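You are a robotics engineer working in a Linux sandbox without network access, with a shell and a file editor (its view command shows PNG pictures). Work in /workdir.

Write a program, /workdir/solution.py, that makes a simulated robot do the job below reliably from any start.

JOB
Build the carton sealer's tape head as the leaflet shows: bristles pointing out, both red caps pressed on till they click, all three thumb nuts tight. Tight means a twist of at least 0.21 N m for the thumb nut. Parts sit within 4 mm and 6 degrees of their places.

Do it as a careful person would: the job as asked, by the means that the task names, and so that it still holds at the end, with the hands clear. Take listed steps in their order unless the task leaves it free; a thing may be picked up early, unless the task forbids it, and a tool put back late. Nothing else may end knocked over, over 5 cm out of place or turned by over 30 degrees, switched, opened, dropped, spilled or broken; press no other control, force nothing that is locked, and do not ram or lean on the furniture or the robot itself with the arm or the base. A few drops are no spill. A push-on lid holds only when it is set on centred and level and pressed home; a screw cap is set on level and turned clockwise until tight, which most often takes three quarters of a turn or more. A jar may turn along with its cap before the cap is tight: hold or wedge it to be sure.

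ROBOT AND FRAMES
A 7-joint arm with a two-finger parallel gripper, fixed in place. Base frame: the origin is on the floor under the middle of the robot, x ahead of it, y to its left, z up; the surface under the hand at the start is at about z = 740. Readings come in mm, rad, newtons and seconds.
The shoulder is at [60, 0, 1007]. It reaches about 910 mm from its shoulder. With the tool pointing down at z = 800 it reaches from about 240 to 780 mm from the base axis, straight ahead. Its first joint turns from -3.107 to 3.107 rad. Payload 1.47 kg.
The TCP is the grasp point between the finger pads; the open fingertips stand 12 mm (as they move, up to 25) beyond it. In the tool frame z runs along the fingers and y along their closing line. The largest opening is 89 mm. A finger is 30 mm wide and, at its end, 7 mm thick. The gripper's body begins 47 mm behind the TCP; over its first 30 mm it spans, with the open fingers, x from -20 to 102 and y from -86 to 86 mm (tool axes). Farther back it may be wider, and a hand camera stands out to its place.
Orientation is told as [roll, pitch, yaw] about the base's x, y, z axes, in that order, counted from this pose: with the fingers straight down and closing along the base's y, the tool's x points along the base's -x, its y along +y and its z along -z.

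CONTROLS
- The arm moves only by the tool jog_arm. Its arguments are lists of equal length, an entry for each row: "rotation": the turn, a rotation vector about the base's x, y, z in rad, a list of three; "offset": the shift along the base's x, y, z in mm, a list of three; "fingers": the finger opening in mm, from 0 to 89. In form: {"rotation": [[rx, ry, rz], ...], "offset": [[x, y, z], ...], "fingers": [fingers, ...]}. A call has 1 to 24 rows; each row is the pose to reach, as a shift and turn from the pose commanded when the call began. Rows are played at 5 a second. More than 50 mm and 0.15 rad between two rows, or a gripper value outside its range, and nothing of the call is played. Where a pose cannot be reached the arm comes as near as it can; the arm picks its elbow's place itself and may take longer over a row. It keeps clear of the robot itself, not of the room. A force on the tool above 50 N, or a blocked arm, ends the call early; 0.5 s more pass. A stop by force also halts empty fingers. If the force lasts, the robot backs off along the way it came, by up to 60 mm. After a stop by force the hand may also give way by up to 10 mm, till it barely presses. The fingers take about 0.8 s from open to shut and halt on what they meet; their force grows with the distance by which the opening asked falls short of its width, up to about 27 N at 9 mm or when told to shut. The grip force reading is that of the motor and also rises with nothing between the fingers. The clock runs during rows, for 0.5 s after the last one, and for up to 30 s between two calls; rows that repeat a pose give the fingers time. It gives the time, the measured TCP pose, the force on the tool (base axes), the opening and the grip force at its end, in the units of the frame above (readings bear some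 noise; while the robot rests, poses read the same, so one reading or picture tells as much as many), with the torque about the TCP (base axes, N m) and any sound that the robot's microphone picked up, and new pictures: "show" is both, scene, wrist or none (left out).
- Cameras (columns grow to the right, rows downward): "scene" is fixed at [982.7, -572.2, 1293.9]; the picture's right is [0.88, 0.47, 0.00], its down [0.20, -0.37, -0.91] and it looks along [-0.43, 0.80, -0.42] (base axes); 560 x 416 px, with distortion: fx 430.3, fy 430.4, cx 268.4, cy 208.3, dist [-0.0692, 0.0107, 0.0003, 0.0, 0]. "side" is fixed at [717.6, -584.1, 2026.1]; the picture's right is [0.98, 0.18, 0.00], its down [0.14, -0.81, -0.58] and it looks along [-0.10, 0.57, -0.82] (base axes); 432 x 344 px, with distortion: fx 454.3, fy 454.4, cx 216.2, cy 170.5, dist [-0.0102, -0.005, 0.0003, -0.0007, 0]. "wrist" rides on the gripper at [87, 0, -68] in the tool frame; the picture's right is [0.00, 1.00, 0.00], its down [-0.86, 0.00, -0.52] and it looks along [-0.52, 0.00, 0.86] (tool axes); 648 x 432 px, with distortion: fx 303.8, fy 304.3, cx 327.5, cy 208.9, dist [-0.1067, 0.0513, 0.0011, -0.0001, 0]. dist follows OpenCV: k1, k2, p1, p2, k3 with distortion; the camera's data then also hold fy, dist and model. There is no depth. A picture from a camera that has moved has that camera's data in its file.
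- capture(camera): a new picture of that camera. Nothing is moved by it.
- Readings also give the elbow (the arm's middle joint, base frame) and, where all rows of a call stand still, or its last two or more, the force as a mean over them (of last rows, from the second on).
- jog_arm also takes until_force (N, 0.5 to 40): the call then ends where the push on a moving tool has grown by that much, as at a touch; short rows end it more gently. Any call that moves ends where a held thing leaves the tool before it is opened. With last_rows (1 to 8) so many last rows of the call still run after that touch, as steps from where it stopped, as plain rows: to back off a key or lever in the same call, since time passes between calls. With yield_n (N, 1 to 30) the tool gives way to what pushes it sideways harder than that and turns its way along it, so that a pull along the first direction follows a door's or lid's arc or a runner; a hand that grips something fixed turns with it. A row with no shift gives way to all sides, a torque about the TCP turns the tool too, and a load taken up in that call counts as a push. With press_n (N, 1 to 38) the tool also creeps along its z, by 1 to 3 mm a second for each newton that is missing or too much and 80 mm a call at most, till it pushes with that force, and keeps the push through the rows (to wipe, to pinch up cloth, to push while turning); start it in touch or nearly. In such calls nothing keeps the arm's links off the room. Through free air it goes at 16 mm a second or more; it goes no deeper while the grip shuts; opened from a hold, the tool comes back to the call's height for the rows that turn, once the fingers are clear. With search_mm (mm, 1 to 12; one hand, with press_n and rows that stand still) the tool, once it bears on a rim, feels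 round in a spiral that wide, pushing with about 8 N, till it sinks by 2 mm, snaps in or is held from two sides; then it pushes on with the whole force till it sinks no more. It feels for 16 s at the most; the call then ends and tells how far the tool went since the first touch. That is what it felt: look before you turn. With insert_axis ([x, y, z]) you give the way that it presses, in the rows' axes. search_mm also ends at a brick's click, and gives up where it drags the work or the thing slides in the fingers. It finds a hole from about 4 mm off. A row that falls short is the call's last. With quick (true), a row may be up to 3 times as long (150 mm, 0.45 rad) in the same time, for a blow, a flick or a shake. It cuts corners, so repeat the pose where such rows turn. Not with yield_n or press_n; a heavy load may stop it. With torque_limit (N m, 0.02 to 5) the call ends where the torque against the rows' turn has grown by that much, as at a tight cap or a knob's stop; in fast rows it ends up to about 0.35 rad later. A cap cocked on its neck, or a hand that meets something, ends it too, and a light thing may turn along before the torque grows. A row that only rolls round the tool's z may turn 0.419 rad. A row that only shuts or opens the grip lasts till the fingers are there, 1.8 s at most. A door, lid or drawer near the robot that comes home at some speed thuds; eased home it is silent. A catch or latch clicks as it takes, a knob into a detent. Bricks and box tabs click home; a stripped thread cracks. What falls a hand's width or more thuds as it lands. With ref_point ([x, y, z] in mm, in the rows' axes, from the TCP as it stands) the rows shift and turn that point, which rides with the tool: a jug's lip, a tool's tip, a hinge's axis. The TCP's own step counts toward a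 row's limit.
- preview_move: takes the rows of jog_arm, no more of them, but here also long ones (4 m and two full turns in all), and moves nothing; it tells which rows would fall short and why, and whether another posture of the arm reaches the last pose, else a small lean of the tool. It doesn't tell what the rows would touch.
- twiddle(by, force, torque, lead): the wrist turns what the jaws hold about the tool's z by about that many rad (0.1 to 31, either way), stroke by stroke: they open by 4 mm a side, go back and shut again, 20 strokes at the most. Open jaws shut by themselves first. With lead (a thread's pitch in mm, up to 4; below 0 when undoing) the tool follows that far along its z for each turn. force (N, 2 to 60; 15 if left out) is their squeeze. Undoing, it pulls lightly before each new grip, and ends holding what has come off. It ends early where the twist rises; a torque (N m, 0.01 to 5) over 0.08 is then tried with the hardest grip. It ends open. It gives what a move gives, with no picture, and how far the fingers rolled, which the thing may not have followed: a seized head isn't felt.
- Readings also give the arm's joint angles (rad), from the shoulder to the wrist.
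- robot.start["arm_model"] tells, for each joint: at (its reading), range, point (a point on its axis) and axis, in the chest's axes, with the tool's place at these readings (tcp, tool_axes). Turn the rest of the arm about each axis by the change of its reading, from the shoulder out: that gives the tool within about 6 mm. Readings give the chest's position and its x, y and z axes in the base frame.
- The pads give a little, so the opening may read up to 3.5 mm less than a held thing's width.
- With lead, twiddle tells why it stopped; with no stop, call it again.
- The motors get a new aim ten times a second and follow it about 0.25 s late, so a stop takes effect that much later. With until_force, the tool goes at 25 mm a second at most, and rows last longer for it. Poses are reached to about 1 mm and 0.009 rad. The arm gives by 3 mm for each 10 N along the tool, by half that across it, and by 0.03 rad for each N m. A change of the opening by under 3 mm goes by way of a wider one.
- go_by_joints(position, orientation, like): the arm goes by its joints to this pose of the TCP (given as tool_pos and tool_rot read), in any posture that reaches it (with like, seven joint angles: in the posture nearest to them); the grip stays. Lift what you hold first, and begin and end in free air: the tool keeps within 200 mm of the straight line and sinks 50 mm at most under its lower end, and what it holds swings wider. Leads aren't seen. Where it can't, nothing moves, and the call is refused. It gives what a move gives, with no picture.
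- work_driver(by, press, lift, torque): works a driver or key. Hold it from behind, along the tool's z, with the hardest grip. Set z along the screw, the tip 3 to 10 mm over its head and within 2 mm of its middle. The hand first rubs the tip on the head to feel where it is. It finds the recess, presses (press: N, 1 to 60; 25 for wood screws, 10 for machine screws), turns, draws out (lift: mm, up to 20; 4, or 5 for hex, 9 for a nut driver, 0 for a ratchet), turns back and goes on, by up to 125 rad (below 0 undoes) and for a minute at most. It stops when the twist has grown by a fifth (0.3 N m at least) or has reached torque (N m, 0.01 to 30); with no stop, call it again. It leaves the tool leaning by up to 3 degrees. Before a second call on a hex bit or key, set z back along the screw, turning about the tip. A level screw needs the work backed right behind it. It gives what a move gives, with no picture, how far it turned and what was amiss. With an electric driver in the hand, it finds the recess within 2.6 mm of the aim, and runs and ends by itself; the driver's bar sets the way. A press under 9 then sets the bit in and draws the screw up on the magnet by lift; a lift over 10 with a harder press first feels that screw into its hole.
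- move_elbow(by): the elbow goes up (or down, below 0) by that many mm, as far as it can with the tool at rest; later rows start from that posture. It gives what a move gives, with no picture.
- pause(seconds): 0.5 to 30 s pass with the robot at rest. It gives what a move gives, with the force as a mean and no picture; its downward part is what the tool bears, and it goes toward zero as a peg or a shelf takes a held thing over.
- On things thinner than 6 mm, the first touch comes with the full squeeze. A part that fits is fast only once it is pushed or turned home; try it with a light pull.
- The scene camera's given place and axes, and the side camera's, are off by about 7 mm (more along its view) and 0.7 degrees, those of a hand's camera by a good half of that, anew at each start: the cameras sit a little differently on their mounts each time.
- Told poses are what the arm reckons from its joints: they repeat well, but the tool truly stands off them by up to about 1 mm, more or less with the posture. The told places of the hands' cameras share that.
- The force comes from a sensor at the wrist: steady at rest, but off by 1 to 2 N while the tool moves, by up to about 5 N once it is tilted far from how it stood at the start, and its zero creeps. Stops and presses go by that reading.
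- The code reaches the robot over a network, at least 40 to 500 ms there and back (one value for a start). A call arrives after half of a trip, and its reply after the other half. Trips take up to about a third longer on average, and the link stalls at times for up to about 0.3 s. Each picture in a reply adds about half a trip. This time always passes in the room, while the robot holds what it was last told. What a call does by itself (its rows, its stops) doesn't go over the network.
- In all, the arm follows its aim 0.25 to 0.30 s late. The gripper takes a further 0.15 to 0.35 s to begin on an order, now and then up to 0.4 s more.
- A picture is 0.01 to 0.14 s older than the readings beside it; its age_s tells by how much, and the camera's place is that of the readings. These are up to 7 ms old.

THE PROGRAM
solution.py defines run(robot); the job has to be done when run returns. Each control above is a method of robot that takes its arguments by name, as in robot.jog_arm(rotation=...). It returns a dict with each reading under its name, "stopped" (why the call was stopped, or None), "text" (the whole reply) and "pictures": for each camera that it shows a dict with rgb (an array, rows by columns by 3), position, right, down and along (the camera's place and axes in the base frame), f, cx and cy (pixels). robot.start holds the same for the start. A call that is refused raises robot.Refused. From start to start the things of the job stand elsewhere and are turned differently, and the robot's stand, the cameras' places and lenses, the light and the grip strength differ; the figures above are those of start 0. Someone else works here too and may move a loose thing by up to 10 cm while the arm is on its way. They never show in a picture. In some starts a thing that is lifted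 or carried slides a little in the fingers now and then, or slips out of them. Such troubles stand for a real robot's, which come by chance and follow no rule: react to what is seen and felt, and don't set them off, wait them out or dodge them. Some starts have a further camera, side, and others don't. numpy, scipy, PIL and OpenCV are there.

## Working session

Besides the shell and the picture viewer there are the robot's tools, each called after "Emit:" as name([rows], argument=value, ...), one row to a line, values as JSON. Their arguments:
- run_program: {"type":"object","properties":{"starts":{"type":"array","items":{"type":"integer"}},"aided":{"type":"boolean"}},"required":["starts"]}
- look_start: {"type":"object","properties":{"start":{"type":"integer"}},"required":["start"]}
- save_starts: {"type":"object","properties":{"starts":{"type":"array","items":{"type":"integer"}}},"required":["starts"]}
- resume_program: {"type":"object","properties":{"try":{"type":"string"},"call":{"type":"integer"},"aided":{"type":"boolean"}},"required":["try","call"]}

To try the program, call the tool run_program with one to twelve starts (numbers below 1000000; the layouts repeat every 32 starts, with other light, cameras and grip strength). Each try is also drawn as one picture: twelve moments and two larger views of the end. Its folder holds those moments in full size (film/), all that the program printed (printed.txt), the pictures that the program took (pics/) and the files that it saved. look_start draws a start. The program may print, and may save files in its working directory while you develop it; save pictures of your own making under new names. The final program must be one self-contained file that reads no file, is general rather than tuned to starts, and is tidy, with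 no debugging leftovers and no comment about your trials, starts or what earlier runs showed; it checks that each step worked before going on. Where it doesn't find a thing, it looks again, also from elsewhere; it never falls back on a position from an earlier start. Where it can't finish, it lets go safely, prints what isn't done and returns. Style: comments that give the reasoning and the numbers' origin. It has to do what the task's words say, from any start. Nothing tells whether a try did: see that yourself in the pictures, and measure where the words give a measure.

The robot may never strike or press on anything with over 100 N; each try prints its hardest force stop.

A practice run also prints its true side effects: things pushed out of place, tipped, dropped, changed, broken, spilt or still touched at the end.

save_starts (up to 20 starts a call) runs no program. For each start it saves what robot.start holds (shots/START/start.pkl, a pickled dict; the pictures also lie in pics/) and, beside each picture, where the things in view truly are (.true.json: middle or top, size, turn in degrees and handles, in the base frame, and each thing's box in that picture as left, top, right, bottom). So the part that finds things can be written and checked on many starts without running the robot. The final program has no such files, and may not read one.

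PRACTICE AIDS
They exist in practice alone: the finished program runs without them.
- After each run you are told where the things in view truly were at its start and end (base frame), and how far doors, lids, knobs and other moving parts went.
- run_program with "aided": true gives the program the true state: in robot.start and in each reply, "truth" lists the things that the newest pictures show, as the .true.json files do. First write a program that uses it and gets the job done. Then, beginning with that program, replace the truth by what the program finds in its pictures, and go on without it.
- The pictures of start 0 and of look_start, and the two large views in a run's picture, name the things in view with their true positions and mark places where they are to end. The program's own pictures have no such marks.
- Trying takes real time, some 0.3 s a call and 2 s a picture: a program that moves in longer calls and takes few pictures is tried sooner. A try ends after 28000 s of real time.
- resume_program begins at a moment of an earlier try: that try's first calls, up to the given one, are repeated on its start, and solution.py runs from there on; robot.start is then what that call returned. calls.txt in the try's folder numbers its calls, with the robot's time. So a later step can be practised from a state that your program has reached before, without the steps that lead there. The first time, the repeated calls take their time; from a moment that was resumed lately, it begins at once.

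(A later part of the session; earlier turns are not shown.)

```bash
cd /workdir; cat src/d_search.py src/e_scene.py src/f_hand.py
```

```text
# ----------------------------------------------------------------------------------------
# Rough poses: a model's silhouette is slid over the colour classes of several views.
# ----------------------------------------------------------------------------------------

SHOULDER = np.array([60.0, 0.0, 1007.0])  # from the data sheet
CELL = 4.0                                # mm in the bench's map: a quarter of the narrowest part
MAP = np.stack(np.meshgrid(np.arange(-300, 1300, CELL), np.arange(-1100, 1100, CELL), indexing="ij"), -1)
MAP_RADIUS = np.linalg.norm(MAP - SHOULDER[:2], axis=2)
FIXTURES = [LEAFLET, BIN, BOARD]
# All that is to be found, the large things first, as they would pass for small ones of their
# colour. Shapes that look alike are in one group and compete for each patch.
INVENTORY = [[LEAFLET], [BIN], [PLATE, COVER], [BOARD], [ARM] * 2, [BRUSH], [LINK], [RUBBER] * 2 + [CAP] * 2,
             [BRASS] + [NUT] * 3, [GUIDE] * 2, [SPACER] * 3]
FOUND = 0.58  # least rating of a find; a thing in plain view rates 0.7 to 0.95


def cell_of(point):
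    return tuple(np.clip(np.round((point[:2] - MAP[0, 0]) / CELL).astype(int), 0, np.array(MAP.shape[:2]) - 1))


class Search:
    """Looks for things in some views. What is known is blanked out of them."""

    def __init__(self, views, known=()):
        self.views, self.known = views, []
        self.colours = [view.colours_past_fingers() for view in views]
        self.pixels = {}
        for thing in known:
            self.accept(thing)

    def accept(self, thing):
        self.known.append(thing)
        for view, colours in zip(self.views, self.colours):
            blank = view.silhouette(thing.shape.solids, thing.T, 8 if thing.shape is BIN else 2)
            if thing.shape is not LEAFLET:  # whose print has every colour
                blank[blank] = np.isin(colours[blank], thing.shape.colours + [BLACK, PALE] * (thing.shape is not BOARD))
            colours[blank] = UNSEEN

    def share(self, classes, height):
        """Map of the share of the views that show one of these classes at that height; nan
        where none shows anything."""
        if height not in self.pixels:
            points = np.dstack([MAP[::5, ::5] + 2 * CELL, np.full(MAP[::5, ::5].shape[:2], BENCH + height)])
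            self.pixels[height] = [cv2.resize(view.project(points).astype(np.float32), None, fx=5, fy=5) for view in self.views]
        seen = np.array([cv2.remap(c, p, None, cv2.INTER_NEAREST) for c, p in zip(self.colours, self.pixels[height])])
        count = (seen != UNSEEN).sum(0)
        return np.isin(np.arange(WOOD + 1), classes)[seen].sum(0) / np.where(count, count, np.nan)

    def bench(self):
        """Map of the bench top: the hull of the large stretches of mat."""
        labels, count = ndimage.label(ndimage.binary_opening(self.share([MAT], 0) > 0.5, iterations=3))
        sizes = np.bincount(labels.ravel())[1:]
        hull = np.zeros(labels.shape, np.uint8)
        if count:
            fill_hull(hull, np.argwhere(np.isin(labels, 1 + np.flatnonzero(sizes > 0.05 * sizes.max())))[:, ::-1], 1)
        return hull > 0

    def spots(self, shape, region, level):
        """Places in the region where there is enough of the shape's colour, the best first."""
        share = np.nan_to_num(self.share(shape.colours[:1], level + (7 if shape.height < 35 or shape.radius > 60 else 20)))
        width = np.ptp(shape.solids[0].hull[:, :2], axis=0).min() / CELL
        share = cv2.GaussianBlur(share * region, (0, 0), width / 4)
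        spots = []
        while share.max() > 0.25 and len(spots) < 14:
            row, column = np.unravel_index(share.argmax(), share.shape)
            spots.append(MAP[row, column])
            cv2.circle(share, (int(column), int(row)), int(max(0.8 * shape.radius, 20) / CELL), 0, -1)
        return spots

    def match(self, shape, rest, spot):
        """The best pose of a shape in one way of resting near a spot. Views and silhouettes
        are thrown onto a level plane, where a shift of the thing shifts its silhouette."""
        cell = max(1.5, shape.radius / 22)
        level = BENCH + min(apply(rest, shape.solids[0].hull.mean(0))[2], rest[2, 3] + 40)
        half, play = int(1.5 * shape.radius / cell) + 3, int(0.9 * shape.radius / cell)
        steps = cell * np.arange(-half - play, half + play + 1)
        plane = np.stack(np.meshgrid(spot[0] + steps, spot[1] + steps, level), -1)[:, :, 0]
        tiles = [(view.T[:3, 3], cv2.remap(colours, view.project(plane).astype(np.float32), None, cv2.INTER_NEAREST))
                 for view, colours in zip(self.views, self.colours) if view.shows(plane[half:-half:play - 1, half:-half:play - 1])]
        tiles.sort(key=lambda tile: -np.isin(tile[1][half:-half, half:-half], shape.colours).sum())
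        layers = [(eye, [np.isin(tile, c).astype(np.float32) for c in (shape.colours, [BLACK], range(1, WOOD + 1))])
                  for eye, tile in tiles[:4]]
        turns = 1 if shape.round and abs(rest[2, 2]) > 0.9 else 18 if shape in (*TUBES, LINK, BOARD) else 36
        best = (-np.inf, None)
        for yaw in np.radians(10) * np.arange(turns if layers else 0):
            T = pose(turn=yaw * Z) @ rest
            T = shifted(T, np.r_[spot - apply(T, shape.middle)[:2], BENCH])
            gain = 0
            for eye, (own, black, seen) in layers:
                drawn = np.zeros((2 * half + 1,) * 2, np.uint8)
                for solid in shape.painted:
                    rays = apply(T, solid.hull) - eye
                    flat = eye[:2] + rays[:, :2] * (level - eye[2]) / np.minimum(rays[:, 2:], -20)
                    fill_hull(drawn, (flat - spot) / cell + half, 1 if solid.colour in shape.colours else 2)
                ring = grown(drawn > 0, 2) - (drawn > 0)
                for layer, template in ((own, 2.0 * (drawn == 1) + (drawn == 2) - 0.7 * ring),
                                        (black, 2.0 * (drawn == 2)), (seen, -1.0 * (drawn > 0))):
                    if template.any():
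                        gain = gain + cv2.matchTemplate(layer, template.astype(np.float32), cv2.TM_CCORR)
            if np.ndim(gain) and gain.max() > best[0]:
                row, column = np.unravel_index(gain.argmax(), gain.shape)
                best = (gain.max(), shifted(T, (cell * (column - play), cell * (row - play), 0)))
        return best[1]

    def likeness(self, thing):
        """How well the thing's silhouette is filled with its colour, less what spills over;
        nan unless some view shows most of it."""
        counts, most = np.zeros(4), 0.0
        for view, colours in zip(self.views, self.colours):
            pixels = view.project(apply(thing.T, thing.shape.skin[::7]))
            inside = view.inside(pixels, 0)
            if inside.any():
                (left, top), (right, bottom) = np.maximum(pixels.min(0) - 12, 0).astype(int), (pixels.max(0) + 12).astype(int)
                body, colours = (a[top:bottom, left:right] for a in (view.silhouette(thing.shape.painted, thing.T), colours))
                ring = (grown(body, 4) > grown(body, 1)) & (colours != UNSEEN)
                inner = colours[body & (colours != UNSEEN)]
                filled = np.isin(inner, thing.shape.colours).sum()
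                if BLACK not in thing.shape.colours:  # bores, bristles and the knob are dark
                    filled += min((inner == BLACK).sum(), 0.25 * filled)
                counts += [filled, len(inner), np.isin(colours[ring], thing.shape.colours).sum(), ring.sum()]
                most = max(most, inside.mean() * len(inner) / max(body.sum(), 1))
        if most < (0.15 if thing.shape in FIXTURES else 0.55):
            return np.nan
        return counts[0] / counts[1] - 0.5 * counts[2] / max(counts[3], 1)

    def settle(self, thing, leaning=False):
        """Fits a roughly placed thing to the edges and rates the result, 1 being perfect."""
        if thing.shape is BIN:  # its model is only an envelope
            return self.likeness(thing)
        views = [view for view in self.views if view.shows(apply(thing.T, thing.shape.hull))]
        reaches = [r for r in (30, 30, 20, 20, 14, 10, 7, 5, 3, 2, 2) if r <= 5 + thing.shape.radius / 10]
        return 0.5 * (fit(thing, views, self.known, resting_doubt(thing, leaning), reaches=reaches) + self.likeness(thing))

    def supported(self, thing):
        """A roller or spacer stands higher than the bench just where the peg board is."""
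        if thing.shape not in TUBES or lean(thing.T) > 0.5:
            return True
        return any(overlap(thing, t) for t in self.known if t.shape is BOARD) == (thing.T[2, 3] > BENCH + 1)

    def candidates(self, shape, region, fallen):
        """Rated poses. What has fallen may lie any way up, on other things, or leaning on them."""
        for level in (0, BOARD_HEIGHT, 2 * BOARD_HEIGHT, COVER_TOP) if fallen else shape.levels:
            rests = shape.rests if fallen or shape in TUBES and not level else shape.rests[:1]
            for spot, rest in itertools.product(self.spots(shape, region, level), rests):
                thing = Thing(shape, self.match(shape, shifted(rest, level * Z), spot))
                if thing.T is None or not (shape in FIXTURES or region[cell_of(thing.middle)]) or not self.likeness(thing) > 0.35:
                    continue
                if fallen or self.supported(thing):
                    yield self.settle(thing), thing
                if fallen:
                    leaning = Thing(shape, thing.T)
                    yield self.settle(leaning, True) - 0.05, leaning  # more freedom always fits a little better

    def find(self, wanted, region, fallen=()):
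        """Finds up to one thing for each shape in the list. Each round of finds is blanked out,
        so that fainter spots get their turn."""
        rated = [pair for shape in dict.fromkeys(wanted) for pair in self.candidates(shape, region, shape in fallen)]
        found, wanted = [], list(wanted)
        for rating, thing in sorted((pair for pair in rated if pair[0] > FOUND), key=lambda pair: -pair[0]):
            if thing.shape in wanted and not any(collide(thing, t) for t in self.known):
                thing.rating = rating  #DEV
                wanted.remove(thing.shape)
                found.append(thing)
                self.accept(thing)
        self.rated = rated  #DEV
        return found + self.find(wanted, region, fallen) if found and wanted else found


def resting_doubt(thing, leaning=False):
    """A thing at rest can only be shifted and turned on the bench, unless it leans on something,
    as the cover plate often does on its wooden rest."""
    return (10, 10, 15, 0.3, 0.3, 0.2) if leaning or thing.shape is COVER else (10, 10, 0.05, 1e-4, 1e-4, 0.2)


def overlap(a, b):
    """Whether two things' bodies overlap as seen from above: no direction parts them."""
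    directions = circle(0, 0, 0, 12)[:, :3] / 12
    one, other = (apply(t.T, t.shape.solids[0].hull) @ directions.T for t in (a, b))
    return (one.max(0) - other.min(0)).min() > 3


def collide(a, b):
    """Whether two finds rule each other out. Only a flat thing can have another lie on it."""
    low, high = sorted((a, b), key=lambda t: apply(t.T, t.shape.solids[0].hull.mean(0))[2])
    return overlap(a, b) and not (low.shape in (BOARD, PLATE, COVER) and high.shape not in (*FIXTURES, PLATE, low.shape)
                                  and (high.shape is not COVER or high.T[2, 3] > BENCH + 40 or low.shape is BOARD))


# ----------------------------------------------------------------------------------------
# What is where.
# ----------------------------------------------------------------------------------------

class Scene:
    def __init__(self):
        self.things = []
        self.fallen = set()  # the shapes of which a part has fallen
        self.top, self.mat, self.wood = (np.zeros(MAP.shape[:2], bool) for _ in range(3))

    def all(self, shape):
        return [thing for thing in self.things if thing.shape is shape]

    def loose(self, shape):
        return [thing for thing in self.all(shape) if not thing.mounted]

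    def missing(self, group):
        return [shape for shape in dict.fromkeys(group) for _ in range(group.count(shape) - len(self.all(shape)))]

    def forget(self, thing):
        if thing in self.things:
            self.things.remove(thing)

    def update(self, views):
        """Checks the loose parts that these views show, since someone may have moved them, and
        looks for whatever is missing."""
        for thing in [t for t in self.things if not t.mounted and t.shape not in FIXTURES]:
            if any(view.inside(view.project(thing.middle), 20) for view in views):
                screens = [t for t in self.things if any(may_hide(t, thing, view.T[:3, 3]) for view in views)]
                search = Search(views, screens)
                likeness = search.likeness(thing)
                if likeness < 0.55 and not (likeness > 0.2 and search.settle(thing) > 0.7):
                    print("  gone:", thing.shape.name, thing.middle.round(), round(likeness, 2))  #DEV
                    self.forget(thing)
        search = Search(views, self.things)
        if len(views) > 1:
            self.top |= search.bench()
        inner = ndimage.binary_erosion(self.top, iterations=2)
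        for group in INVENTORY:
            # One view tells neither how a fallen part lies nor where a large fixture stands.
            if self.missing(group) and (len(views) > 1 or not {*FIXTURES, *self.fallen} & set(self.missing(group))):
                region = inner if group[0] in FIXTURES else inner & (MAP_RADIUS < 1000)
                found = search.find(self.missing(group), region, self.fallen)
                self.things += found
                print("  found:", [(t.shape.name[:7], *t.middle.round().astype(int).tolist(), round(float(t.rating), 2)) for t in found])  #DEV
        for known, share in ((self.mat, search.share([MAT], 0)), (self.wood, search.share([WOOD], REST_HEIGHT))):
            known[~np.isnan(share)] = share[~np.isnan(share)] > 0.5

    def obstacles(self, but=None):
        """Points on everything that the hand could hit."""
        rests = MAP[ndimage.binary_opening(self.wood & self.top, np.ones((2, 2)))]
        return np.vstack([np.c_[rests, np.full(len(rests), BENCH + z)] for z in (REST_HEIGHT / 2, REST_HEIGHT)]
                         + [apply(t.T, t.shape.skin) for t in self.things if t is not but])

    def free_spots(self, thing):
        """The roomiest places on the bare mat within easy reach."""
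        taken = (~ndimage.binary_closing(self.mat, iterations=2) | ~self.top).astype(np.uint8)
        for other in [thing] + [t for t in self.things if t is not thing]:
            cells = (apply(other.T, other.shape.hull)[:, :2] - MAP[0, 0]) / CELL
            fill_hull(taken, cells[:, ::-1], int(other is not thing))
        room = ndimage.distance_transform_edt(taken == 0) * (MAP_RADIUS > 330) * (MAP_RADIUS < 660)
        spots = []
        while len(spots) < 3 and CELL * room.max() > 0.6 * thing.shape.radius + 15:
            spots.append(MAP[np.unravel_index(room.argmax(), room.shape)])
            room[np.linalg.norm(MAP - spots[-1], axis=2) < 120] = 0
        return spots


def clearance(T, opening, points, load=None):
    """How far the hand at T, with a load given as (shape, pose in the tool frame), stays from
    the points and from the bench, up to 30 mm."""
    local = apply(inv(T), points[np.abs(points - apply(T, -100 * Z)).max(1) < 260])
    gaps = [30.0, min(apply(T, solid.hull)[:, 2].min() for solid in BODY) - BENCH]
    for solid in finger_solids(round(opening)) + BODY:
        near = local[((local > solid.hull.min(0) - 30) & (local < solid.hull.max(0) + 30)).all(1)]
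        gaps.append(solid.distance(near).min(initial=30))
    if load:
        gaps.append(load[0].bounds.distance(apply(inv(load[1]), local)).min(initial=30))
    return min(gaps)


# ----------------------------------------------------------------------------------------
# The arm.
# ----------------------------------------------------------------------------------------

# From the robot's arm model: the wrist lies 247 mm behind the TCP and 76 mm to the shoulder's
# side of the tool's axis, and gets at most 649 mm from the shoulder.
WRIST_BACK, WRIST_ASIDE, STRETCH = 247.0, 76.0, 649.0
MAX_ROLL = 2.55              # the last joint ends at 3.05 rad; the elbow's drift takes the rest
ROW_MM, ROW_RAD = 45, 0.135  # nine tenths of what a row may be


class Trouble(Exception):
    """A step did not work. The message says what was seen or felt."""


def polar(T):
    """A tool pose as bearing, distance and height from the shoulder, lean (two numbers) and
    roll. At roll 0 the camera is on the far side and the last joint in mid-range."""
    offset = T[:3, 3] - SHOULDER
    R = pose(turn=-heading(offset) * Z)[:3, :3] @ T[:3, :3]
    tilt = unit(np.cross(Z, -R[:, 2])) * np.arccos(np.clip(-R[2, 2], -1, 1))
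    roll = heading(pose(turn=-tilt)[:3, :3] @ R[:, 0])
    return np.array([heading(offset), norm(offset[:2]), T[2, 3], tilt[0], tilt[1], roll])


def unpolar(bearing, distance, height, tilt_x=0.0, tilt_y=0.0, roll=0.0):
    return (pose((*SHOULDER[:2], 0), bearing * Z) @ pose((distance, 0, height), (tilt_x, tilt_y, 0))
            @ pose(turn=(roll + np.pi) * Z) @ pose(turn=TOOL_DOWN))


def slack(T):
    """How many mm the arm is short of being stretched straight, with the tool at T."""
    x, y, z = apply(inv(T), SHOULDER)
    return STRETCH - np.hypot(np.hypot(x, y) - WRIST_ASIDE, z + WRIST_BACK)


def within_reach(T, spare=6):
    """T, drawn toward the shoulder as far as the arm needs."""
    while slack(T) < spare:
        T = shifted(T, 4 * unit((SHOULDER - T[:3, 3]) * [1, 1, 0]))
    return T


def eased(way, row_mm=ROW_MM):
    """Poses for the rows along way(0..1), with a gentle first and last row."""
    rates = 12 * np.array([twist_between(way(t), way(t + 1 / 12)) for t in np.arange(12) / 12])
    rows = max(np.linalg.norm(rates[:, :3], axis=1).max() / row_mm, np.linalg.norm(rates[:, 3:], axis=1).max() / ROW_RAD)
    shares = np.cumsum([0.4] + [1] * int(np.ceil(rows - 0.8)) + [0.4] if rows > 0.4 else [1])
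    return [way(share / shares[-1]) for share in shares]


def straight(A, B, row_mm=ROW_MM):
    twist = twist_between(A, B)
    return eased(lambda t: nudged(A, t * twist), row_mm)


def swing(A, B):
    """Round the shoulder, so that the roll never passes the last joint's end."""
    a, b = polar(A), polar(B)
    return eased(lambda t: unpolar(*(a + t * (b - a))))


def alike(A, B, mm, rad):
    twist = twist_between(A, B)
    return norm(twist[:3]) < mm and norm(twist[3:]) < rad


class Hand:
    """Moves the tool and keeps track of its pose T. The told pose is rounded to the joints'
    encoder steps, about 1 mm, so the pose that was aimed at is kept as long as they agree."""

    def __init__(self, robot):
        self.robot, self.camera, self.fingers = robot, Camera(), OPEN
        self.note(robot.start)

    def note(self, reply, aim=None):
        """Takes in a reply. Returns whether the tool got to its aim."""
        self.reply, self.opening, self.stopped = reply, reply["opening"], reply.get("stopped") or ""
        self.force = np.array(reply["ft_force"])  #DEV
        told = pose(reply["tool_pos"], Rotation.from_euler("xyz", reply["tool_rot"]).as_matrix() @ TOOL_DOWN)
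        arrived = aim is not None and not self.stopped and alike(told, aim, 4, 0.025)
        self.T = aim if arrived else told
        return arrived

    def play(self, poses, fingers=None, **options):
        """Moves through the poses, a row each, and returns whether it got to the last."""
        fingers = [float(opening) for opening in fingers or [self.fingers] * len(poses)]
        self.fingers = fingers[-1]
        for first in range(0, len(poses), 24):
            rows = np.array([twist_between(self.T, T) for T in poses[first:first + 24]])
            reply = self.robot.jog_arm(offset=rows[:, :3].tolist(), rotation=rows[:, 3:].tolist(),
                                       fingers=fingers[first:first + 24], **options)
            if not self.note(reply, poses[first + len(rows) - 1]):
                return False
        return True

    def move(self, T, row_mm=ROW_MM, **options):
        return self.play(straight(self.T, T, row_mm), **options)

    def set_fingers(self, opening):
        self.play([self.T], [opening])

    def look(self):
        view = View(self.robot.capture(camera="wrist")["pictures"]["wrist"], self.opening, self.camera)
        self.T = view.hand  # the camera's place is told more finely than the tool's
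        return view

    def go_elbow_up(self, T):
        """Goes to T by the joints, into the posture that polar() reckons with."""
        bearing, *_, roll = polar(T)
        angles = Rotation.from_matrix(T[:3, :3] @ TOOL_DOWN).as_euler("xyz")
        try:
            return self.note(self.robot.go_by_joints(position=T[:3, 3].tolist(), orientation=angles.tolist(),
                                                     like=[bearing, 0, 0, 2.1, 0, 1, -roll]), T)
        except self.robot.Refused:
            return False
```

```bash
cd /workdir; cat src/g_plan.py src/z_run.py dev.py build.py
```

```text
# ----------------------------------------------------------------------------------------
# Grips.
# ----------------------------------------------------------------------------------------

# spot: where the pads bite. width: the part's width there. depth: how far the fingertips go
# past the spot. across: the closing line, or None on a round section.
Hold = collections.namedtuple("Hold", "spot width depth across", defaults=[None])
HOLDS = {
    ARM: [Hold((0, 0, 48), 22, 12)],
    # Only near its ends do the fingers fit between the pins and hubs round the link bar's seat.
    LINK: [Hold((x, 0, 3.4), 15.8, 2.4, Y) for x in (-67, 67)],
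    BRUSH: [Hold((0, 0, 50), 43.8, 10, X), Hold((0, 0, 30), 60, 5, Z)],
    RUBBER: [Hold((0, 0, 38), 36, 12)],
    CAP: [Hold((0, 0, 8), 17.8, 5)],
    GUIDE: [Hold((0, 0, 42), 22, 12)],
    BRASS: [Hold((0, 0, 42), 25.4, 12)],
    SPACER: [Hold((0, 0, 51), 17.7, 11)],
    COVER: [Hold((0, 47.5, 22.5), 21.6, 11)],
    NUT: [Hold((0, 0, 10), 29.2, 3.5)],
}
TURNS = np.radians(np.arange(0, 360, 15))
TILTS = np.radians([0, 12, -12, 25, -25, 35, -35, 45, -45, 55, -55, 62, -62])
LET_GO = 6.0  # the fingers open by this much to let go, clear of the pads' 3.5 mm of give

# upright: the part's pose, chosen among its flips. pick, put: the tool's poses. goal: where
# the part is then. opening: of the fingers on their way in.
Plan = collections.namedtuple("Plan", "hold upright pick put goal opening")


def grips(thing):
    """All the ways to take a thing, as (hold, its pose, the tool's pose)."""
    floor = apply(thing.T, thing.shape.hull)[:, 2].min()
    for T in [thing.T @ flip for flip in thing.shape.flips if (thing.T @ flip)[2, 2] > -0.5] or [thing.T]:
        standing = abs(T[2, 2]) > 0.8
        for hold in HOLDS[thing.shape]:
            spot = apply(T, hold.spot)
            if hold.across is not None:
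                lines = [side * T[:3, :3] @ hold.across for side in (-1, 1)]
            elif standing:
                lines = [unit(np.cross(T[:3, 2], (np.cos(a), np.sin(a), 0))) for a in heading(spot - SHOULDER) + TURNS]
            else:
                lines = [unit(np.cross(T[:3, 2], side * Z)) for side in (-1, 1)]
            for y, tilt in itertools.product([line_ for line_ in lines if abs(line_[2]) < 0.35], TILTS):
                z = pose(turn=tilt * y)[:3, :3] @ (-np.sign(T[2, 2]) * T[:3, 2] if standing else unit(y[2] * y - Z))
                x = np.cross(y, z)
                # A leaning pad bites with its low corner, which stays 1 mm above the thing's underside.
                aside = np.clip(-20 * x[2], -11, 11) if spot[2] - floor < 20 else -8 * x[2]
                depth = min(hold.depth, (spot[2] - floor - 1 - (15.5 - abs(aside)) * abs(x[2])) / max(-z[2], 0.1))
                if depth > min(3, hold.depth - 0.1):
                    yield hold, T, pose(spot, np.c_[x, y, z]) @ pose((-aside, 0, depth - tip_z(hold.width)))


def strain(T):
    """How awkward a tool pose is for the arm, there and a hand's width above; inf if too much."""
    _, distance, _, sideways, inward, roll = polar(T)
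    least = min(slack(T), slack(shifted(T, 70 * Z)))
    if least < 3 or abs(roll) + 0.9 * abs(sideways) > MAX_ROLL or distance + WRIST_BACK * np.sin(inward) < 185 or inward > 0.8:
        return np.inf
    return 0.1 * roll ** 2 + 5 * sideways ** 2 + 3 * abs(inward) + 12 / least


def plan_move(thing, goals, points, hand, most_tilt=np.inf):
    """The easiest way to bring a thing to one of the goals in a single grip, or None. most_tilt
    bounds the angle between the fingers and the thing's axis."""
    known = {}

    def crowding(T, opening):
        key = (T.round(1) + 0.0).tobytes(), opening
        if key not in known:
            gap = min(clearance(T, opening, points), clearance(T @ pose(-35 * Z), opening, points))
            known[key] = 12 / (gap + 1.5) if gap > 0.5 else np.inf
        return known[key]

    options, own = [], apply(thing.T, thing.shape.skin)
    for hold, upright, pick in grips(thing):
        held = inv(pick) @ upright
        cost = strain(pick) + 0.2 * abs(polar(pick)[5] - polar(hand)[5])
        if thing.shape is COVER:  # its weight hangs beside the knob, and should bear on a pad's face
            cost += 3 * abs(held[0, 1])
        if cost < np.inf and np.pi - lean(held) < most_tilt and clearance(pick, hold.width + LET_GO, own) > 0.5:
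            for goal in goals:
                put = goal @ inv(held)
                options.append((cost + strain(put) + 0.2 * abs(polar(put)[5] - polar(pick)[5]), hold, upright, pick, put, goal))
    best = (np.inf, None)
    for cost, hold, upright, pick, put, goal in sorted(options, key=lambda option: option[0]):
        if cost >= best[0]:
            break
        cost += crowding(shifted(put, drop_of(thing.shape) * Z), hold.width + LET_GO)
        for spare, risk in ((18, 0), (8, 1)):
            if cost < best[0] and cost + risk + crowding(pick, hold.width + spare) < best[0]:
                best = (cost + risk + crowding(pick, hold.width + spare), Plan(hold, upright, pick, put, goal, hold.width + spare))
    return best[1]


def drop_of(shape):
    """How far above its seat a part is let go. The link bar slides the last of the way down its
    pins by itself, as a finger would otherwise open against a stop pin."""
    return 5.0 if shape is LINK else 0.0


def run(robot):
    job = Job(robot)
    job.take_stock()
    for seat in SEATS:
        print("==", seat.shape.name, round(job.hand.reply["time"]))  #DEV
        job.mount(seat)


# ---- development harness
import pickle as _pk, time as _tm, traceback as _tb
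def show(*a):
    def f(x):
        if isinstance(x,(float,np.floating)): return f'{x:.2f}'
        if isinstance(x,np.ndarray):
            return '['+' '.join([f'{v:.1f}' if abs(v)>0 else '0' for v in x[:3]]+[f'{1e3*v:.0f}' for v in x[3:]])+']'
        return str(x)
    print(f'{_N[0]:3d}',*map(f,a))
_N=[0]
class _Log:
    def __init__(s,r): s._r=r; s.start=r.start; s.Refused=r.Refused; s.L=[('start',{},s.strip(r.start))]
    def strip(s,o): return {k:({c:{a:b for a,b in p.items() if a!='rgb'} for c,p in v.items()} if k=='pictures' else v) for k,v in o.items()}
    def __getattr__(s,n):
        def call(**k):
            _N[0]+=1
            try: o=getattr(s._r,n)(**k)
            except s._r.Refused as e:
                s.L.append((n,k,str(e)));show('REFUSED',n,e);raise
            s.L.append((n,k,s.strip(o)))
            for key in o:
                if 'sound' in key or 'heard' in key: show('SOUND',key,o[key])
            return o
        return call
_run=run
def run(robot):
    r=_Log(robot)
    try: _run(r)
    except Exception: print(_tb.format_exc()[-1500:])
    print('calls',len(r.L),'time',[l[2]['time'] for l in r.L if isinstance(l[2],dict) and 'time' in l[2]][-1],'cpu',round(_tm.process_time()))
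    _pk.dump(r.L,open('log.pkl','wb'))
import glob,sys
src=''.join(open(f).read() for f in sorted(glob.glob('/workdir/src/*.py')))
if 'final' in sys.argv: src=''.join(l for l in src.splitlines(True) if not l.rstrip().endswith('#DEV'))
else:
    for a in sys.argv[1:]: src+='\n'+open(a).read()
    src+=open('/workdir/dev.py').read()
compile(src,'s','exec');open('/workdir/solution.py','w').write(src);print(src.count('\n'),'lines')
```

```bash
cd /workdir; cat src/h_job.py
```

```text
# ----------------------------------------------------------------------------------------
# The job.
# ----------------------------------------------------------------------------------------

# place: the part's pose on the side plate, or on the swing arm with the number given as
# carrier. entry: how far above that its underside meets the top of its pin.
Seat = collections.namedtuple("Seat", "shape place entry carrier", defaults=[None])
ARM_PLACES = [pose((42 * side, 10.5, DECK), (side * ARM_SPREAD - np.pi / 2) * Z) for side in (-1, 1)]
CAP_LEVEL = 59.0  # on its arm, once it has clicked
SEATS = [  # in the leaflet's order
    *(Seat(ARM, place, PIN_TOP - DECK) for place in ARM_PLACES),
    Seat(LINK, pose((0, -33.8, DECK + ARM_THICKNESS)), LINK_PIN_TOP - ARM_THICKNESS),
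    Seat(BRUSH, pose((0, -51.5, DECK)), BRUSH_PIN_TOP - DECK),
    *(Seat(RUBBER, pose((AXLE_X, 0, ARM_THICKNESS)), AXLE_TOP - ARM_THICKNESS, arm) for arm in (0, 1)),
    *(Seat(CAP, pose((AXLE_X, 0, CAP_LEVEL)), AXLE_TOP - CAP_LEVEL, arm) for arm in (0, 1)),
    *(Seat(shape, pose((x, 41.5, COLLAR_TOP)), PIN_TOP - COLLAR_TOP) for shape, x in ((GUIDE, -72), (GUIDE, 72), (BRASS, 0))),
    *(Seat(SPACER, pose((*stud, DECK)), STUD_TOP - DECK) for stud in STUDS),
    Seat(COVER, pose(COVER_LEVEL * Z), STUD_TOP - COVER_LEVEL),
    *(Seat(NUT, pose((*stud, COVER_TOP)), STUD_TOP - COVER_TOP) for stud in STUDS),
]
# Two arcs of views from about 370 mm up, which overlap by half and cover all that the arm reaches.
SURVEY = ([unpolar(np.radians(bearing), 570, 1065, 0, -0.63) for bearing in (-55, -20, 15, 50, 85)]
          + [unpolar(np.radians(bearing), 415, 1050, 0, -0.3) for bearing in (88, 52, 15, -22, -58)])
SAFE_HEIGHT = 1060.0  # the fingertips clear the leaflet, the tallest thing on the bench
TOUCH = 4.0           # N; twice the force sensor's error in motion
# A pin's chamfer catches a bore from about 1.4 mm off. After a miss the aim is varied in smaller
# steps, first along the tool's x, which the camera judges worst.
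PROBES = [(0, 0), (0, 0), (1.2, 0), (-1.2, 0), (0, 1.2), (0, -1.2), (2.4, 0), (-2.4, 0)]
NEEDED_TWIST, NUT_TWIST = 0.21, 0.3  # N m: what the job asks for, and that with a margin
NUT_PITCH = 1.25                     # M8


class Job:
    def __init__(self, robot):
        self.robot, self.hand, self.scene = robot, Hand(robot), Scene()
        self.plate, self.arms = None, []
        self.load, self.held, self.plan = None, None, None  # what the fingers hold, its pose in them, and how

    # ---- Moving and looking about

    def travel(self, T, fingers=None):
        """Goes to T over everything in the way, as low as that allows."""
        hand = self.hand
        fingers = hand.fingers if fingers is None else fingers
        points, load = self.scene.obstacles(but=self.load), self.load and (self.load.shape, self.held)
        for height in np.arange(min(hand.T[2, 3], T[2, 3]), max(hand.T[2, 3], SAFE_HEIGHT) + 150, 20):
            A, B = (end if end[2, 3] >= height else within_reach(shifted(end, (height - end[2, 3]) * Z)) for end in (hand.T, T))
            across = swing(A, B)
            if all(clearance(P, max(hand.opening, fingers), points, load) > 15 for P in [A] + across):
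                break
        up, down = straight(hand.T, A) if A is not hand.T else [], straight(B, T) if B is not T else []
        if not hand.play(up + across + down, [hand.fingers] * len(up) + [fingers] * len(across + down)):
            raise Trouble(hand.stopped or "the arm fell short on its way")

    def views_from(self, poses):
        """Pictures from the poses, or from as far above them as keeps the hand clear."""
        views, points = [], self.scene.obstacles()
        for T in poses:
            while clearance(within_reach(T), OPEN, points) < 25:
                T = shifted(T, 20 * Z)
            self.travel(within_reach(T), OPEN)
            views.append(self.hand.look())
        return views

    def views_of_bench(self, aside=0.0):
        """Pictures of the whole bench, with the arm swung aside by so many rad for a second try."""
        poses = [unpolar(*(polar(T) + [aside, 0, 0, 0, 0, 0])) for T in SURVEY]
        self.hand.move(within_reach(shifted(self.hand.T, max(0, SAFE_HEIGHT + 50 - self.hand.T[2, 3]) * Z)))
        self.hand.go_elbow_up(shifted(poses[0], 45 * Z))
        return self.views_from(poses)

    def views_round(self, point):
        """Three pictures of the bench round a point, from places 200 mm apart."""
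        bearing, distance = polar(pose(point))[:2]
        near = np.clip(distance, 330, 640)
        tilt = -0.3 - (distance - near) / 450
        return self.views_from([unpolar(bearing + aside / near, near - back, 930, 0, tilt - back / 350)
                                for aside, back in ((-110, 30), (0, 130), (110, 30))])

    def take_stock(self):
        """Finds the side plate, calibrates the camera on it, and then finds all the rest."""
        hand, scene = self.hand, self.scene
        for aside in (0.0, 0.25, -0.25):
            views = self.views_of_bench(aside)
            hand.camera.learn_colours(views)
            search = Search(views)
            top = search.bench()
            scene.things = search.find([LEAFLET], top) + search.find([PLATE, COVER], top)
            for plate in scene.all(PLATE):
                close = self.views_from([unpolar(*polar(plate.T)[:2], 890, roll=roll + aside) @ pose(10 * X) for roll in (-2, 0, 2)])
                if calibrate(hand.camera, plate, close + [v for v in views if v.inside(v.project(plate.middle), 70)]):
                    self.plate, plate.mounted, scene.things = plate, True, [plate]
                    scene.update(views + close)
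                    return
        raise Trouble("the side plate was not found")

    # ---- Taking a part

    def goals(self, seat):
        """The poses that a part may have on its seat, as the head stands now."""
        T = (self.plate if seat.carrier is None else self.arms[seat.carrier]).T @ seat.place
        if seat.shape is LINK:  # the arms have some play, so it goes by their pins
            left, right = (apply(arm.T, (LINK_PIN_X, 0, ARM_THICKNESS)) for arm in self.arms)
            T = pose((left + right) / 2, heading(right - left) * Z)
        return [pose(T[:3, 3], (polar(T)[0] + turn) * Z) for turn in TURNS] if seat.shape.round else [T]

    def resting_places(self, thing, rest):
        poses = [(spot, pose(turn=turn * Z) @ rest) for spot in self.scene.free_spots(thing) for turn in TURNS]
        poses = [shifted(T, np.r_[spot - apply(T, thing.shape.middle)[:2], BENCH]) for spot, T in poses]
        points = self.scene.obstacles(but=thing)
        return [T for T in poses if thing.shape.bounds.distance(apply(inv(T), points)).min() > 8
                and all(self.scene.top[cell_of(corner)] for corner in apply(T, thing.shape.bounds.hull))]

    def choose(self, seat):
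        """A part for the seat, a plan for it, and whether that leads to the seat. A part that lies
        on its side or stands too far off for upright fingers is first stood on a free spot."""
        things = sorted(self.scene.loose(seat.shape), key=lambda t: norm(t.middle - self.hand.T[:3, 3]))
        for rest, thing in itertools.product([None] + seat.shape.rests[:2], things):
            if thing.shape.round and lean(thing.T) < 0.03:
                thing.T = pose(thing.T[:3, 3], polar(thing.T)[0] * Z)
            if rest is None:  # caps are pressed and nuts turned along the fingers
                goals, most_tilt = self.goals(seat), 0.05 if seat.shape in (CAP, NUT) else 0.5
            else:
                goals, most_tilt = self.resting_places(thing, rest), np.inf
            plan = plan_move(thing, goals, self.scene.obstacles(but=thing), self.hand.T, most_tilt)
            if plan:
                return thing, plan, rest is None
        raise Trouble("the fingers cannot get at it" if things else "none is in sight")

    def take(self, seat):
        """Picks a part up. Returns whether it is bound for the seat."""
        hand, scene = self.hand, self.scene
        thing, plan, for_seat = self.choose(seat)
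        for _ in range(4):
            # A last look from just above, as it may have been moved while the arm was on its way.
            self.travel(within_reach(plan.pick @ pose(-60 * Z)), plan.opening)
            view, expected = hand.look(), plan.pick
            scene.update([view])
            before = thing.T  #DEV
            if thing in scene.things and fit(thing, [view], scene.things, resting_doubt(thing)) < 0.5:
                scene.forget(thing)
            show("close look", thing in scene.things, twist_between(before, thing.T))  #DEV
            thing, plan, for_seat = self.choose(seat)
            if norm((plan.pick - expected)[:3, 3]) < 15:
                break
        show("plan", for_seat, polar(plan.pick), polar(plan.put), plan.opening, clearance(plan.pick, plan.opening, self.scene.obstacles(thing)), clearance(shifted(plan.put, drop_of(thing.shape) * Z), plan.hold.width + LET_GO, self.scene.obstacles(thing)))  #DEV
        if plan.opening != hand.fingers or not alike(hand.T, plan.pick @ pose(-60 * Z), 5, 0.05):
            self.travel(within_reach(plan.pick @ pose(-60 * Z)), plan.opening)
        if not hand.play(straight(hand.T, plan.pick @ pose(-40 * Z), 5) + straight(plan.pick @ pose(-40 * Z), plan.pick, 5), until_force=TOUCH + 2):
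            if not alike(hand.T, plan.pick, 2.5, 0.03):
                raise Trouble("the fingers met something on their way to it")
        hand.set_fingers(0)
        show("shut", hand.opening, plan.hold.width, hand.reply["finger_force"], hand.force)  #DEV
        if not -3.5 < hand.opening - plan.hold.width < 2:
            raise Trouble(f"the fingers shut to {hand.opening:.0f} mm, not {plan.hold.width:.0f}")
        # While it still rests at a known height, one picture gives its place in the fingers.
        thing.T = plan.upright
        score = fit(thing, [hand.look()], scene.things, (2, 2, 0.3, 0.006, 0.006, 0.05))
        show("gripped", score, twist_between(plan.upright, thing.T))  #DEV
        self.load, self.held, self.plan = thing, inv(hand.T) @ thing.T, plan
        hand.move(shifted(hand.T, 30 * Z), 15)
        self.check_load()
        return for_seat

    def holding(self):
        return self.load is not None and "left the tool" not in self.hand.stopped and self.hand.opening > self.plan.hold.width - 4

    def check_load(self):
        if not self.holding():
            raise Trouble("it slipped out of the fingers")

    def sight_load(self, view):
        """Finds the held part in a view. A picture tells its distance and lean less well than
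        they are known from the bench, so these are only set free once it has slid."""
        thing, axes = self.load, view.hand[:3, :3]
        thing.T = before = view.hand @ self.held
        score = fit(thing, [view], self.scene.things, (0.2, 0.2, 0.2, 0.004, 0.004, 0.01), axes)
        show("  held", score, twist_between(self.held, inv(view.hand) @ thing.T))  #DEV
        if score > 0.7 and alike(before, thing.T, 0.45, 0.012):
            if thing.shape.radius > 60:  # a long part shows its lean well, and sags
                self.held = inv(view.hand) @ thing.T
            return
        best = (score, thing.T)
        bite = view.hand @ pose(apply(self.held, self.plan.hold.spot))
        for turn in (0, -0.1, 0.1, -0.25, 0.25):
            thing.T = bite @ pose(turn=turn * Y) @ inv(bite) @ before
            slide(thing, view, self.scene.things, 12, (axes[:, 0], axes[:, 2]), 0.01)
            score = fit(thing, [view], self.scene.things, (8, 0.5, 8, 0.02, 0.2, 0.05), axes, (8, 6, 4, 3, 2, 2, 2))
            best = max(best, (score + 0.02 * (turn == 0), thing.T), key=lambda pair: pair[0])
        score, thing.T = best
        show("  SLID", score, twist_between(self.held, inv(view.hand) @ thing.T))  #DEV
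        if score < 0.5:
            self.hand.note(self.robot.pause(seconds=0.5), self.hand.T)
            self.check_load()
            raise Trouble("it cannot be made out in the fingers")
        self.held = inv(view.hand) @ thing.T

    def let_go(self):
        hand = self.hand
        self.load.T, self.load = hand.T @ self.held, None
        if not hand.fingers:
            hand.set_fingers(self.plan.hold.width + LET_GO)
        hand.move(hand.T @ pose(-50 * Z), 25)

    def set_down(self, goal):
        self.travel(shifted(goal, 25 * Z) @ inv(self.held))
        self.sight_load(self.hand.look())
        self.lower_to_bench(goal)

    def lower_to_bench(self, goal):
        self.hand.move(shifted(goal, 8 * Z) @ inv(self.held), 10)
        self.hand.move(shifted(goal, -0.5 * Z) @ inv(self.held), 1.5, until_force=TOUCH)
        show("set down", twist_between(goal, self.hand.T @ self.held), self.hand.stopped[:40])  #DEV
        self.check_load()
        self.let_go()

    # ---- Fitting a part

    def move_head(self, T):
        """The side plate is at T, and all that is mounted has gone along."""
        change = T @ inv(self.plate.T)
        for thing in self.scene.things:
            if thing.mounted:
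                thing.T = change @ thing.T

    def sight_head(self, view):
        """Finds the head in the same picture as the held part, so that the arm's errors cancel."""
        others = [thing for thing in self.scene.things if thing is not self.plate]
        for span in (0, 25):
            seen = Thing(PLATE, self.plate.T)
            slide(seen, view, others, span)
            score = fit(seen, [view], others, (3, 3, 0.5, 0.002, 0.002, 0.1), reaches=(10, 6, 4, 2.5, 2, 2))
            show("  plate", score, twist_between(self.plate.T, seen.T))  #DEV
            if score > 0.6:
                break
        else:
            raise Trouble("the side plate is not where it was")
        self.move_head(seen.T)
        if not any(cover.mounted for cover in self.scene.all(COVER)):
            for arm, place in zip(self.arms, ARM_PLACES):
                # An arm has 0.7 mm of play on its pivot and 0.06 rad on its stop pin.
                seen = Thing(ARM, pose((self.plate.T @ place)[:3, 3], arm.T[:3, :3]))
                others = [thing for thing in self.scene.things if thing is not arm]
                score = fit(seen, [view], others, (0.4, 0.4, 0.1, 0.004, 0.004, 0.03), reaches=(8, 5, 3, 2, 2))
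                show("  arm", score, twist_between(arm.T, seen.T))  #DEV
                if score > 0.6:
                    arm.T = seen.T

    def aim(self, seat, above):
        """The tool's pose that has the held part so far above its seat."""
        goal = min(self.goals(seat), key=lambda T: norm(twist_between(T @ inv(self.held), self.hand.T)[3:]))
        return shifted(goal, above * Z) @ inv(self.held)

    def height_above(self, seat):
        return (self.hand.T @ self.held)[2, 3] - self.goals(seat)[0][2, 3]

    def line_up(self, seat):
        """Brings the part 4 mm above its pin, till a picture shows no point of it 0.9 mm off."""
        hand = self.hand
        for _ in range(4):
            view = hand.look()
            self.sight_load(view)
            self.sight_head(view)
            aim = self.aim(seat, seat.entry + 4)
            show(" error", twist_between(hand.T @ self.held, aim @ self.held))  #DEV
            error = apply(aim @ self.held, seat.shape.hull) - apply(hand.T @ self.held, seat.shape.hull)
            if np.linalg.norm(error * [1, 1, 0.3], axis=1).max() < 0.9 + seat.shape.radius / 300:
                return
            hand.move(aim, 15)
            self.check_load()

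    def thread_on(self, seat):
        """Gets the part's bore over the end of its pin, which shows by a slow descent that meets nothing."""
        hand = self.hand
        for probe in PROBES:
            self.line_up(seat)
            aside = (hand.T[:3, :2] @ probe) * [1, 1, 0]
            above, inside = (shifted(self.aim(seat, seat.entry + height), aside) for height in (3, -5))
            entered = hand.play([above] + straight(above, inside, 1.5), until_force=TOUCH)
            self.check_load()
            show("entry", entered, self.height_above(seat) - seat.entry, hand.force)  #DEV
            if entered or self.height_above(seat) < seat.entry - 3.5:
                return
            hand.move(shifted(above, Z))
        raise Trouble("it does not go onto its pin")

    def lower(self, seat, beyond, force):
        """Goes on down until it pushes with the force, or is so far beyond the seat."""
        depth = self.height_above(seat) + beyond
        self.hand.move(shifted(self.hand.T, -depth * Z), 5 if depth > 20 else 2, until_force=force)
        show("down", self.height_above(seat), self.hand.force, self.hand.stopped[:40])  #DEV

    def press_cap(self, seat):
        """Presses harder and harder till the cap clicks. The arm gives by 3 mm for each 10 N."""
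        for force in (8, 18, 30, None):
            if any(sound in str(self.hand.reply.get("heard")) for sound in ("snap", "click")):
                return
            if force:
                self.lower(seat, 0.3 * force, force)
        raise Trouble("it does not click")

    def screw_down(self, seat):
        """Runs the nut down, then measures the twist that it stands up to."""
        hand = self.hand
        for _ in range(8):  # a call lasts a minute at most, and the nut needs six turns
            hand.note(self.robot.twiddle(by=31, lead=NUT_PITCH, torque=NUT_TWIST))
            hand.fingers = self.plan.hold.width + 8
            show("twiddle", twist_between(self.aim(seat, 0), hand.T), hand.reply.get("fingers rolled"), hand.stopped)  #DEV
            if hand.stopped:
                break
        if "torque asked" not in hand.stopped or self.height_above(seat) > 3:
            raise Trouble(f"it does not run down its stud ({hand.stopped})")
        slack_twist = hand.reply["wrist_torque"][2]
        hand.set_fingers(0)
        for _ in range(3):  #DEV
            hand.play([hand.T @ pose(turn=0.01 * row * Z) for row in range(1, 16)], torque_limit=max(0.03, NUT_TWIST - hand.reply["wrist_torque"][2] + slack_twist))
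            show("twist", slack_twist, hand.reply["wrist_torque"], hand.reply["tool_rot"], hand.stopped[:60])  #DEV
            if hand.reply["wrist_torque"][2] - slack_twist > 0.25: break  #DEV

    def check_seated(self, thing, seat, felt):
        """Looks whether the part sits on its seat, from a second side if need be. Where the hand
        has felt it arrive, fewer of its edges need to show."""
        hand, scene = self.hand, self.scene
        for _ in range(2):
            view = hand.look()
            self.sight_head(view)
            thing.T = goal = self.goals(seat)[0]
            score = fit(thing, [view], scene.things, (1, 1, 1, 0.01, 0.01, 0.05))
            show("seated", felt, score, twist_between(goal, thing.T))  #DEV
            if score > (0.45 if felt else 0.7) and alike(goal, thing.T, 2.5, 0.07):  # inside the job's 4 mm and 6 degrees
                thing.mounted = True
                return
            *place, roll = polar(hand.T)
            self.travel(within_reach(shifted(unpolar(*place, roll - np.copysign(1.2, roll)), 30 * Z)))
        heights = [Thing(thing.shape, shifted(goal, height * Z)) for height in np.arange(4, seat.entry + 4, 4)]
        others = [other for other in scene.things if other is not thing]
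        score, stuck = max(((fit(t, [view], others, (1, 1, 3, 0.05, 0.05, 0.2)), t) for t in heights), key=lambda pair: pair[0])
        thing.T = stuck.T
        if score < 0.7:
            self.lose(thing)
        raise Trouble("it is not on its seat")

    def fit_on(self, seat):
        thing = self.load
        self.travel(shifted(self.plan.goal, (seat.entry + 24) * Z) @ inv(self.held))
        self.thread_on(seat)
        if seat.shape is CAP:
            self.press_cap(seat)
        else:
            self.lower(seat, -drop_of(seat.shape) or 1.5, TOUCH + 2)
        if seat.shape is NUT:
            self.screw_down(seat)
        # A part that binds on the way down is only askew in the fingers: let go, it slides home.
        felt = self.height_above(seat) < drop_of(seat.shape) + 3
        self.let_go()
        self.check_seated(thing, seat, felt)
        if seat.shape is ARM:
            self.arms.append(thing)

    # ---- When something goes wrong

    def lose(self, thing):
        self.scene.forget(thing)
        self.scene.fallen.add(thing.shape)

    def free_hand(self):
        """Stands what the fingers hold on the bench, and draws back."""
        hand, thing = self.hand, self.load
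        if self.holding() and not hand.fingers:
            points = self.scene.obstacles(but=thing)
            goals = [T for T in self.resting_places(thing, pose()) if strain(T @ inv(self.held)) < np.inf
                     and clearance(T @ inv(self.held), self.plan.opening, points) > 3]
            goal = min(goals, key=lambda T: strain(T @ inv(self.held)), default=self.plan.upright)
            try:
                self.travel(shifted(goal, 30 * Z) @ inv(self.held))
                self.lower_to_bench(goal)
                return
            except Trouble:
                if self.holding():
                    hand.move(shifted(hand.T, (BENCH - hand.T[2, 3]) * Z), 5, until_force=TOUCH + 2)
        if self.load:
            self.lose(thing)
            self.load = None
        if not hand.fingers:
            hand.set_fingers(min(hand.opening + LET_GO + 2, OPEN))
        hand.move(within_reach(hand.T @ pose(-50 * Z)), 25)

    def look_again(self, shape, everywhere):
        """Looks round the hand's place afresh, and over the whole bench if the part is not there."""
        scene = self.scene
        views = self.views_round(self.hand.T[:3, 3])
        self.find_head(views)
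        scene.update(views)
        if everywhere or not scene.loose(shape):
            views = self.views_of_bench(np.random.default_rng(int(self.hand.reply["time"])).uniform(-0.3, 0.3))
            self.find_head(views)
            scene.update(views)

    def find_head(self, views):
        """Follows the head if it has been moved."""
        search = Search(views, [thing for thing in self.scene.things if not thing.mounted])
        if search.settle(Thing(PLATE, self.plate.T)) < FOUND:
            for plate in search.find([PLATE], np.linalg.norm(MAP - self.plate.T[:2, 3], axis=2) < 200):
                self.move_head(plate.T)

    def mount(self, seat):
        """Brings one part to its seat, with up to six setbacks."""
        setbacks = 0
        for _ in range(14):
            try:
                if self.take(seat):
                    self.fit_on(seat)
                    return
                self.set_down(self.plan.goal)
            except Trouble as trouble:
                show("TROUBLE", polar(self.hand.T), self.hand.reply["time"])  #DEV
                print(f"{seat.shape.name}: {trouble}")
                self.free_hand()
                setbacks += 1
                if setbacks > 6:
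                    raise
                self.look_again(seat.shape, setbacks % 3 == 0)
        raise Trouble("it could not be stood up within reach")
```

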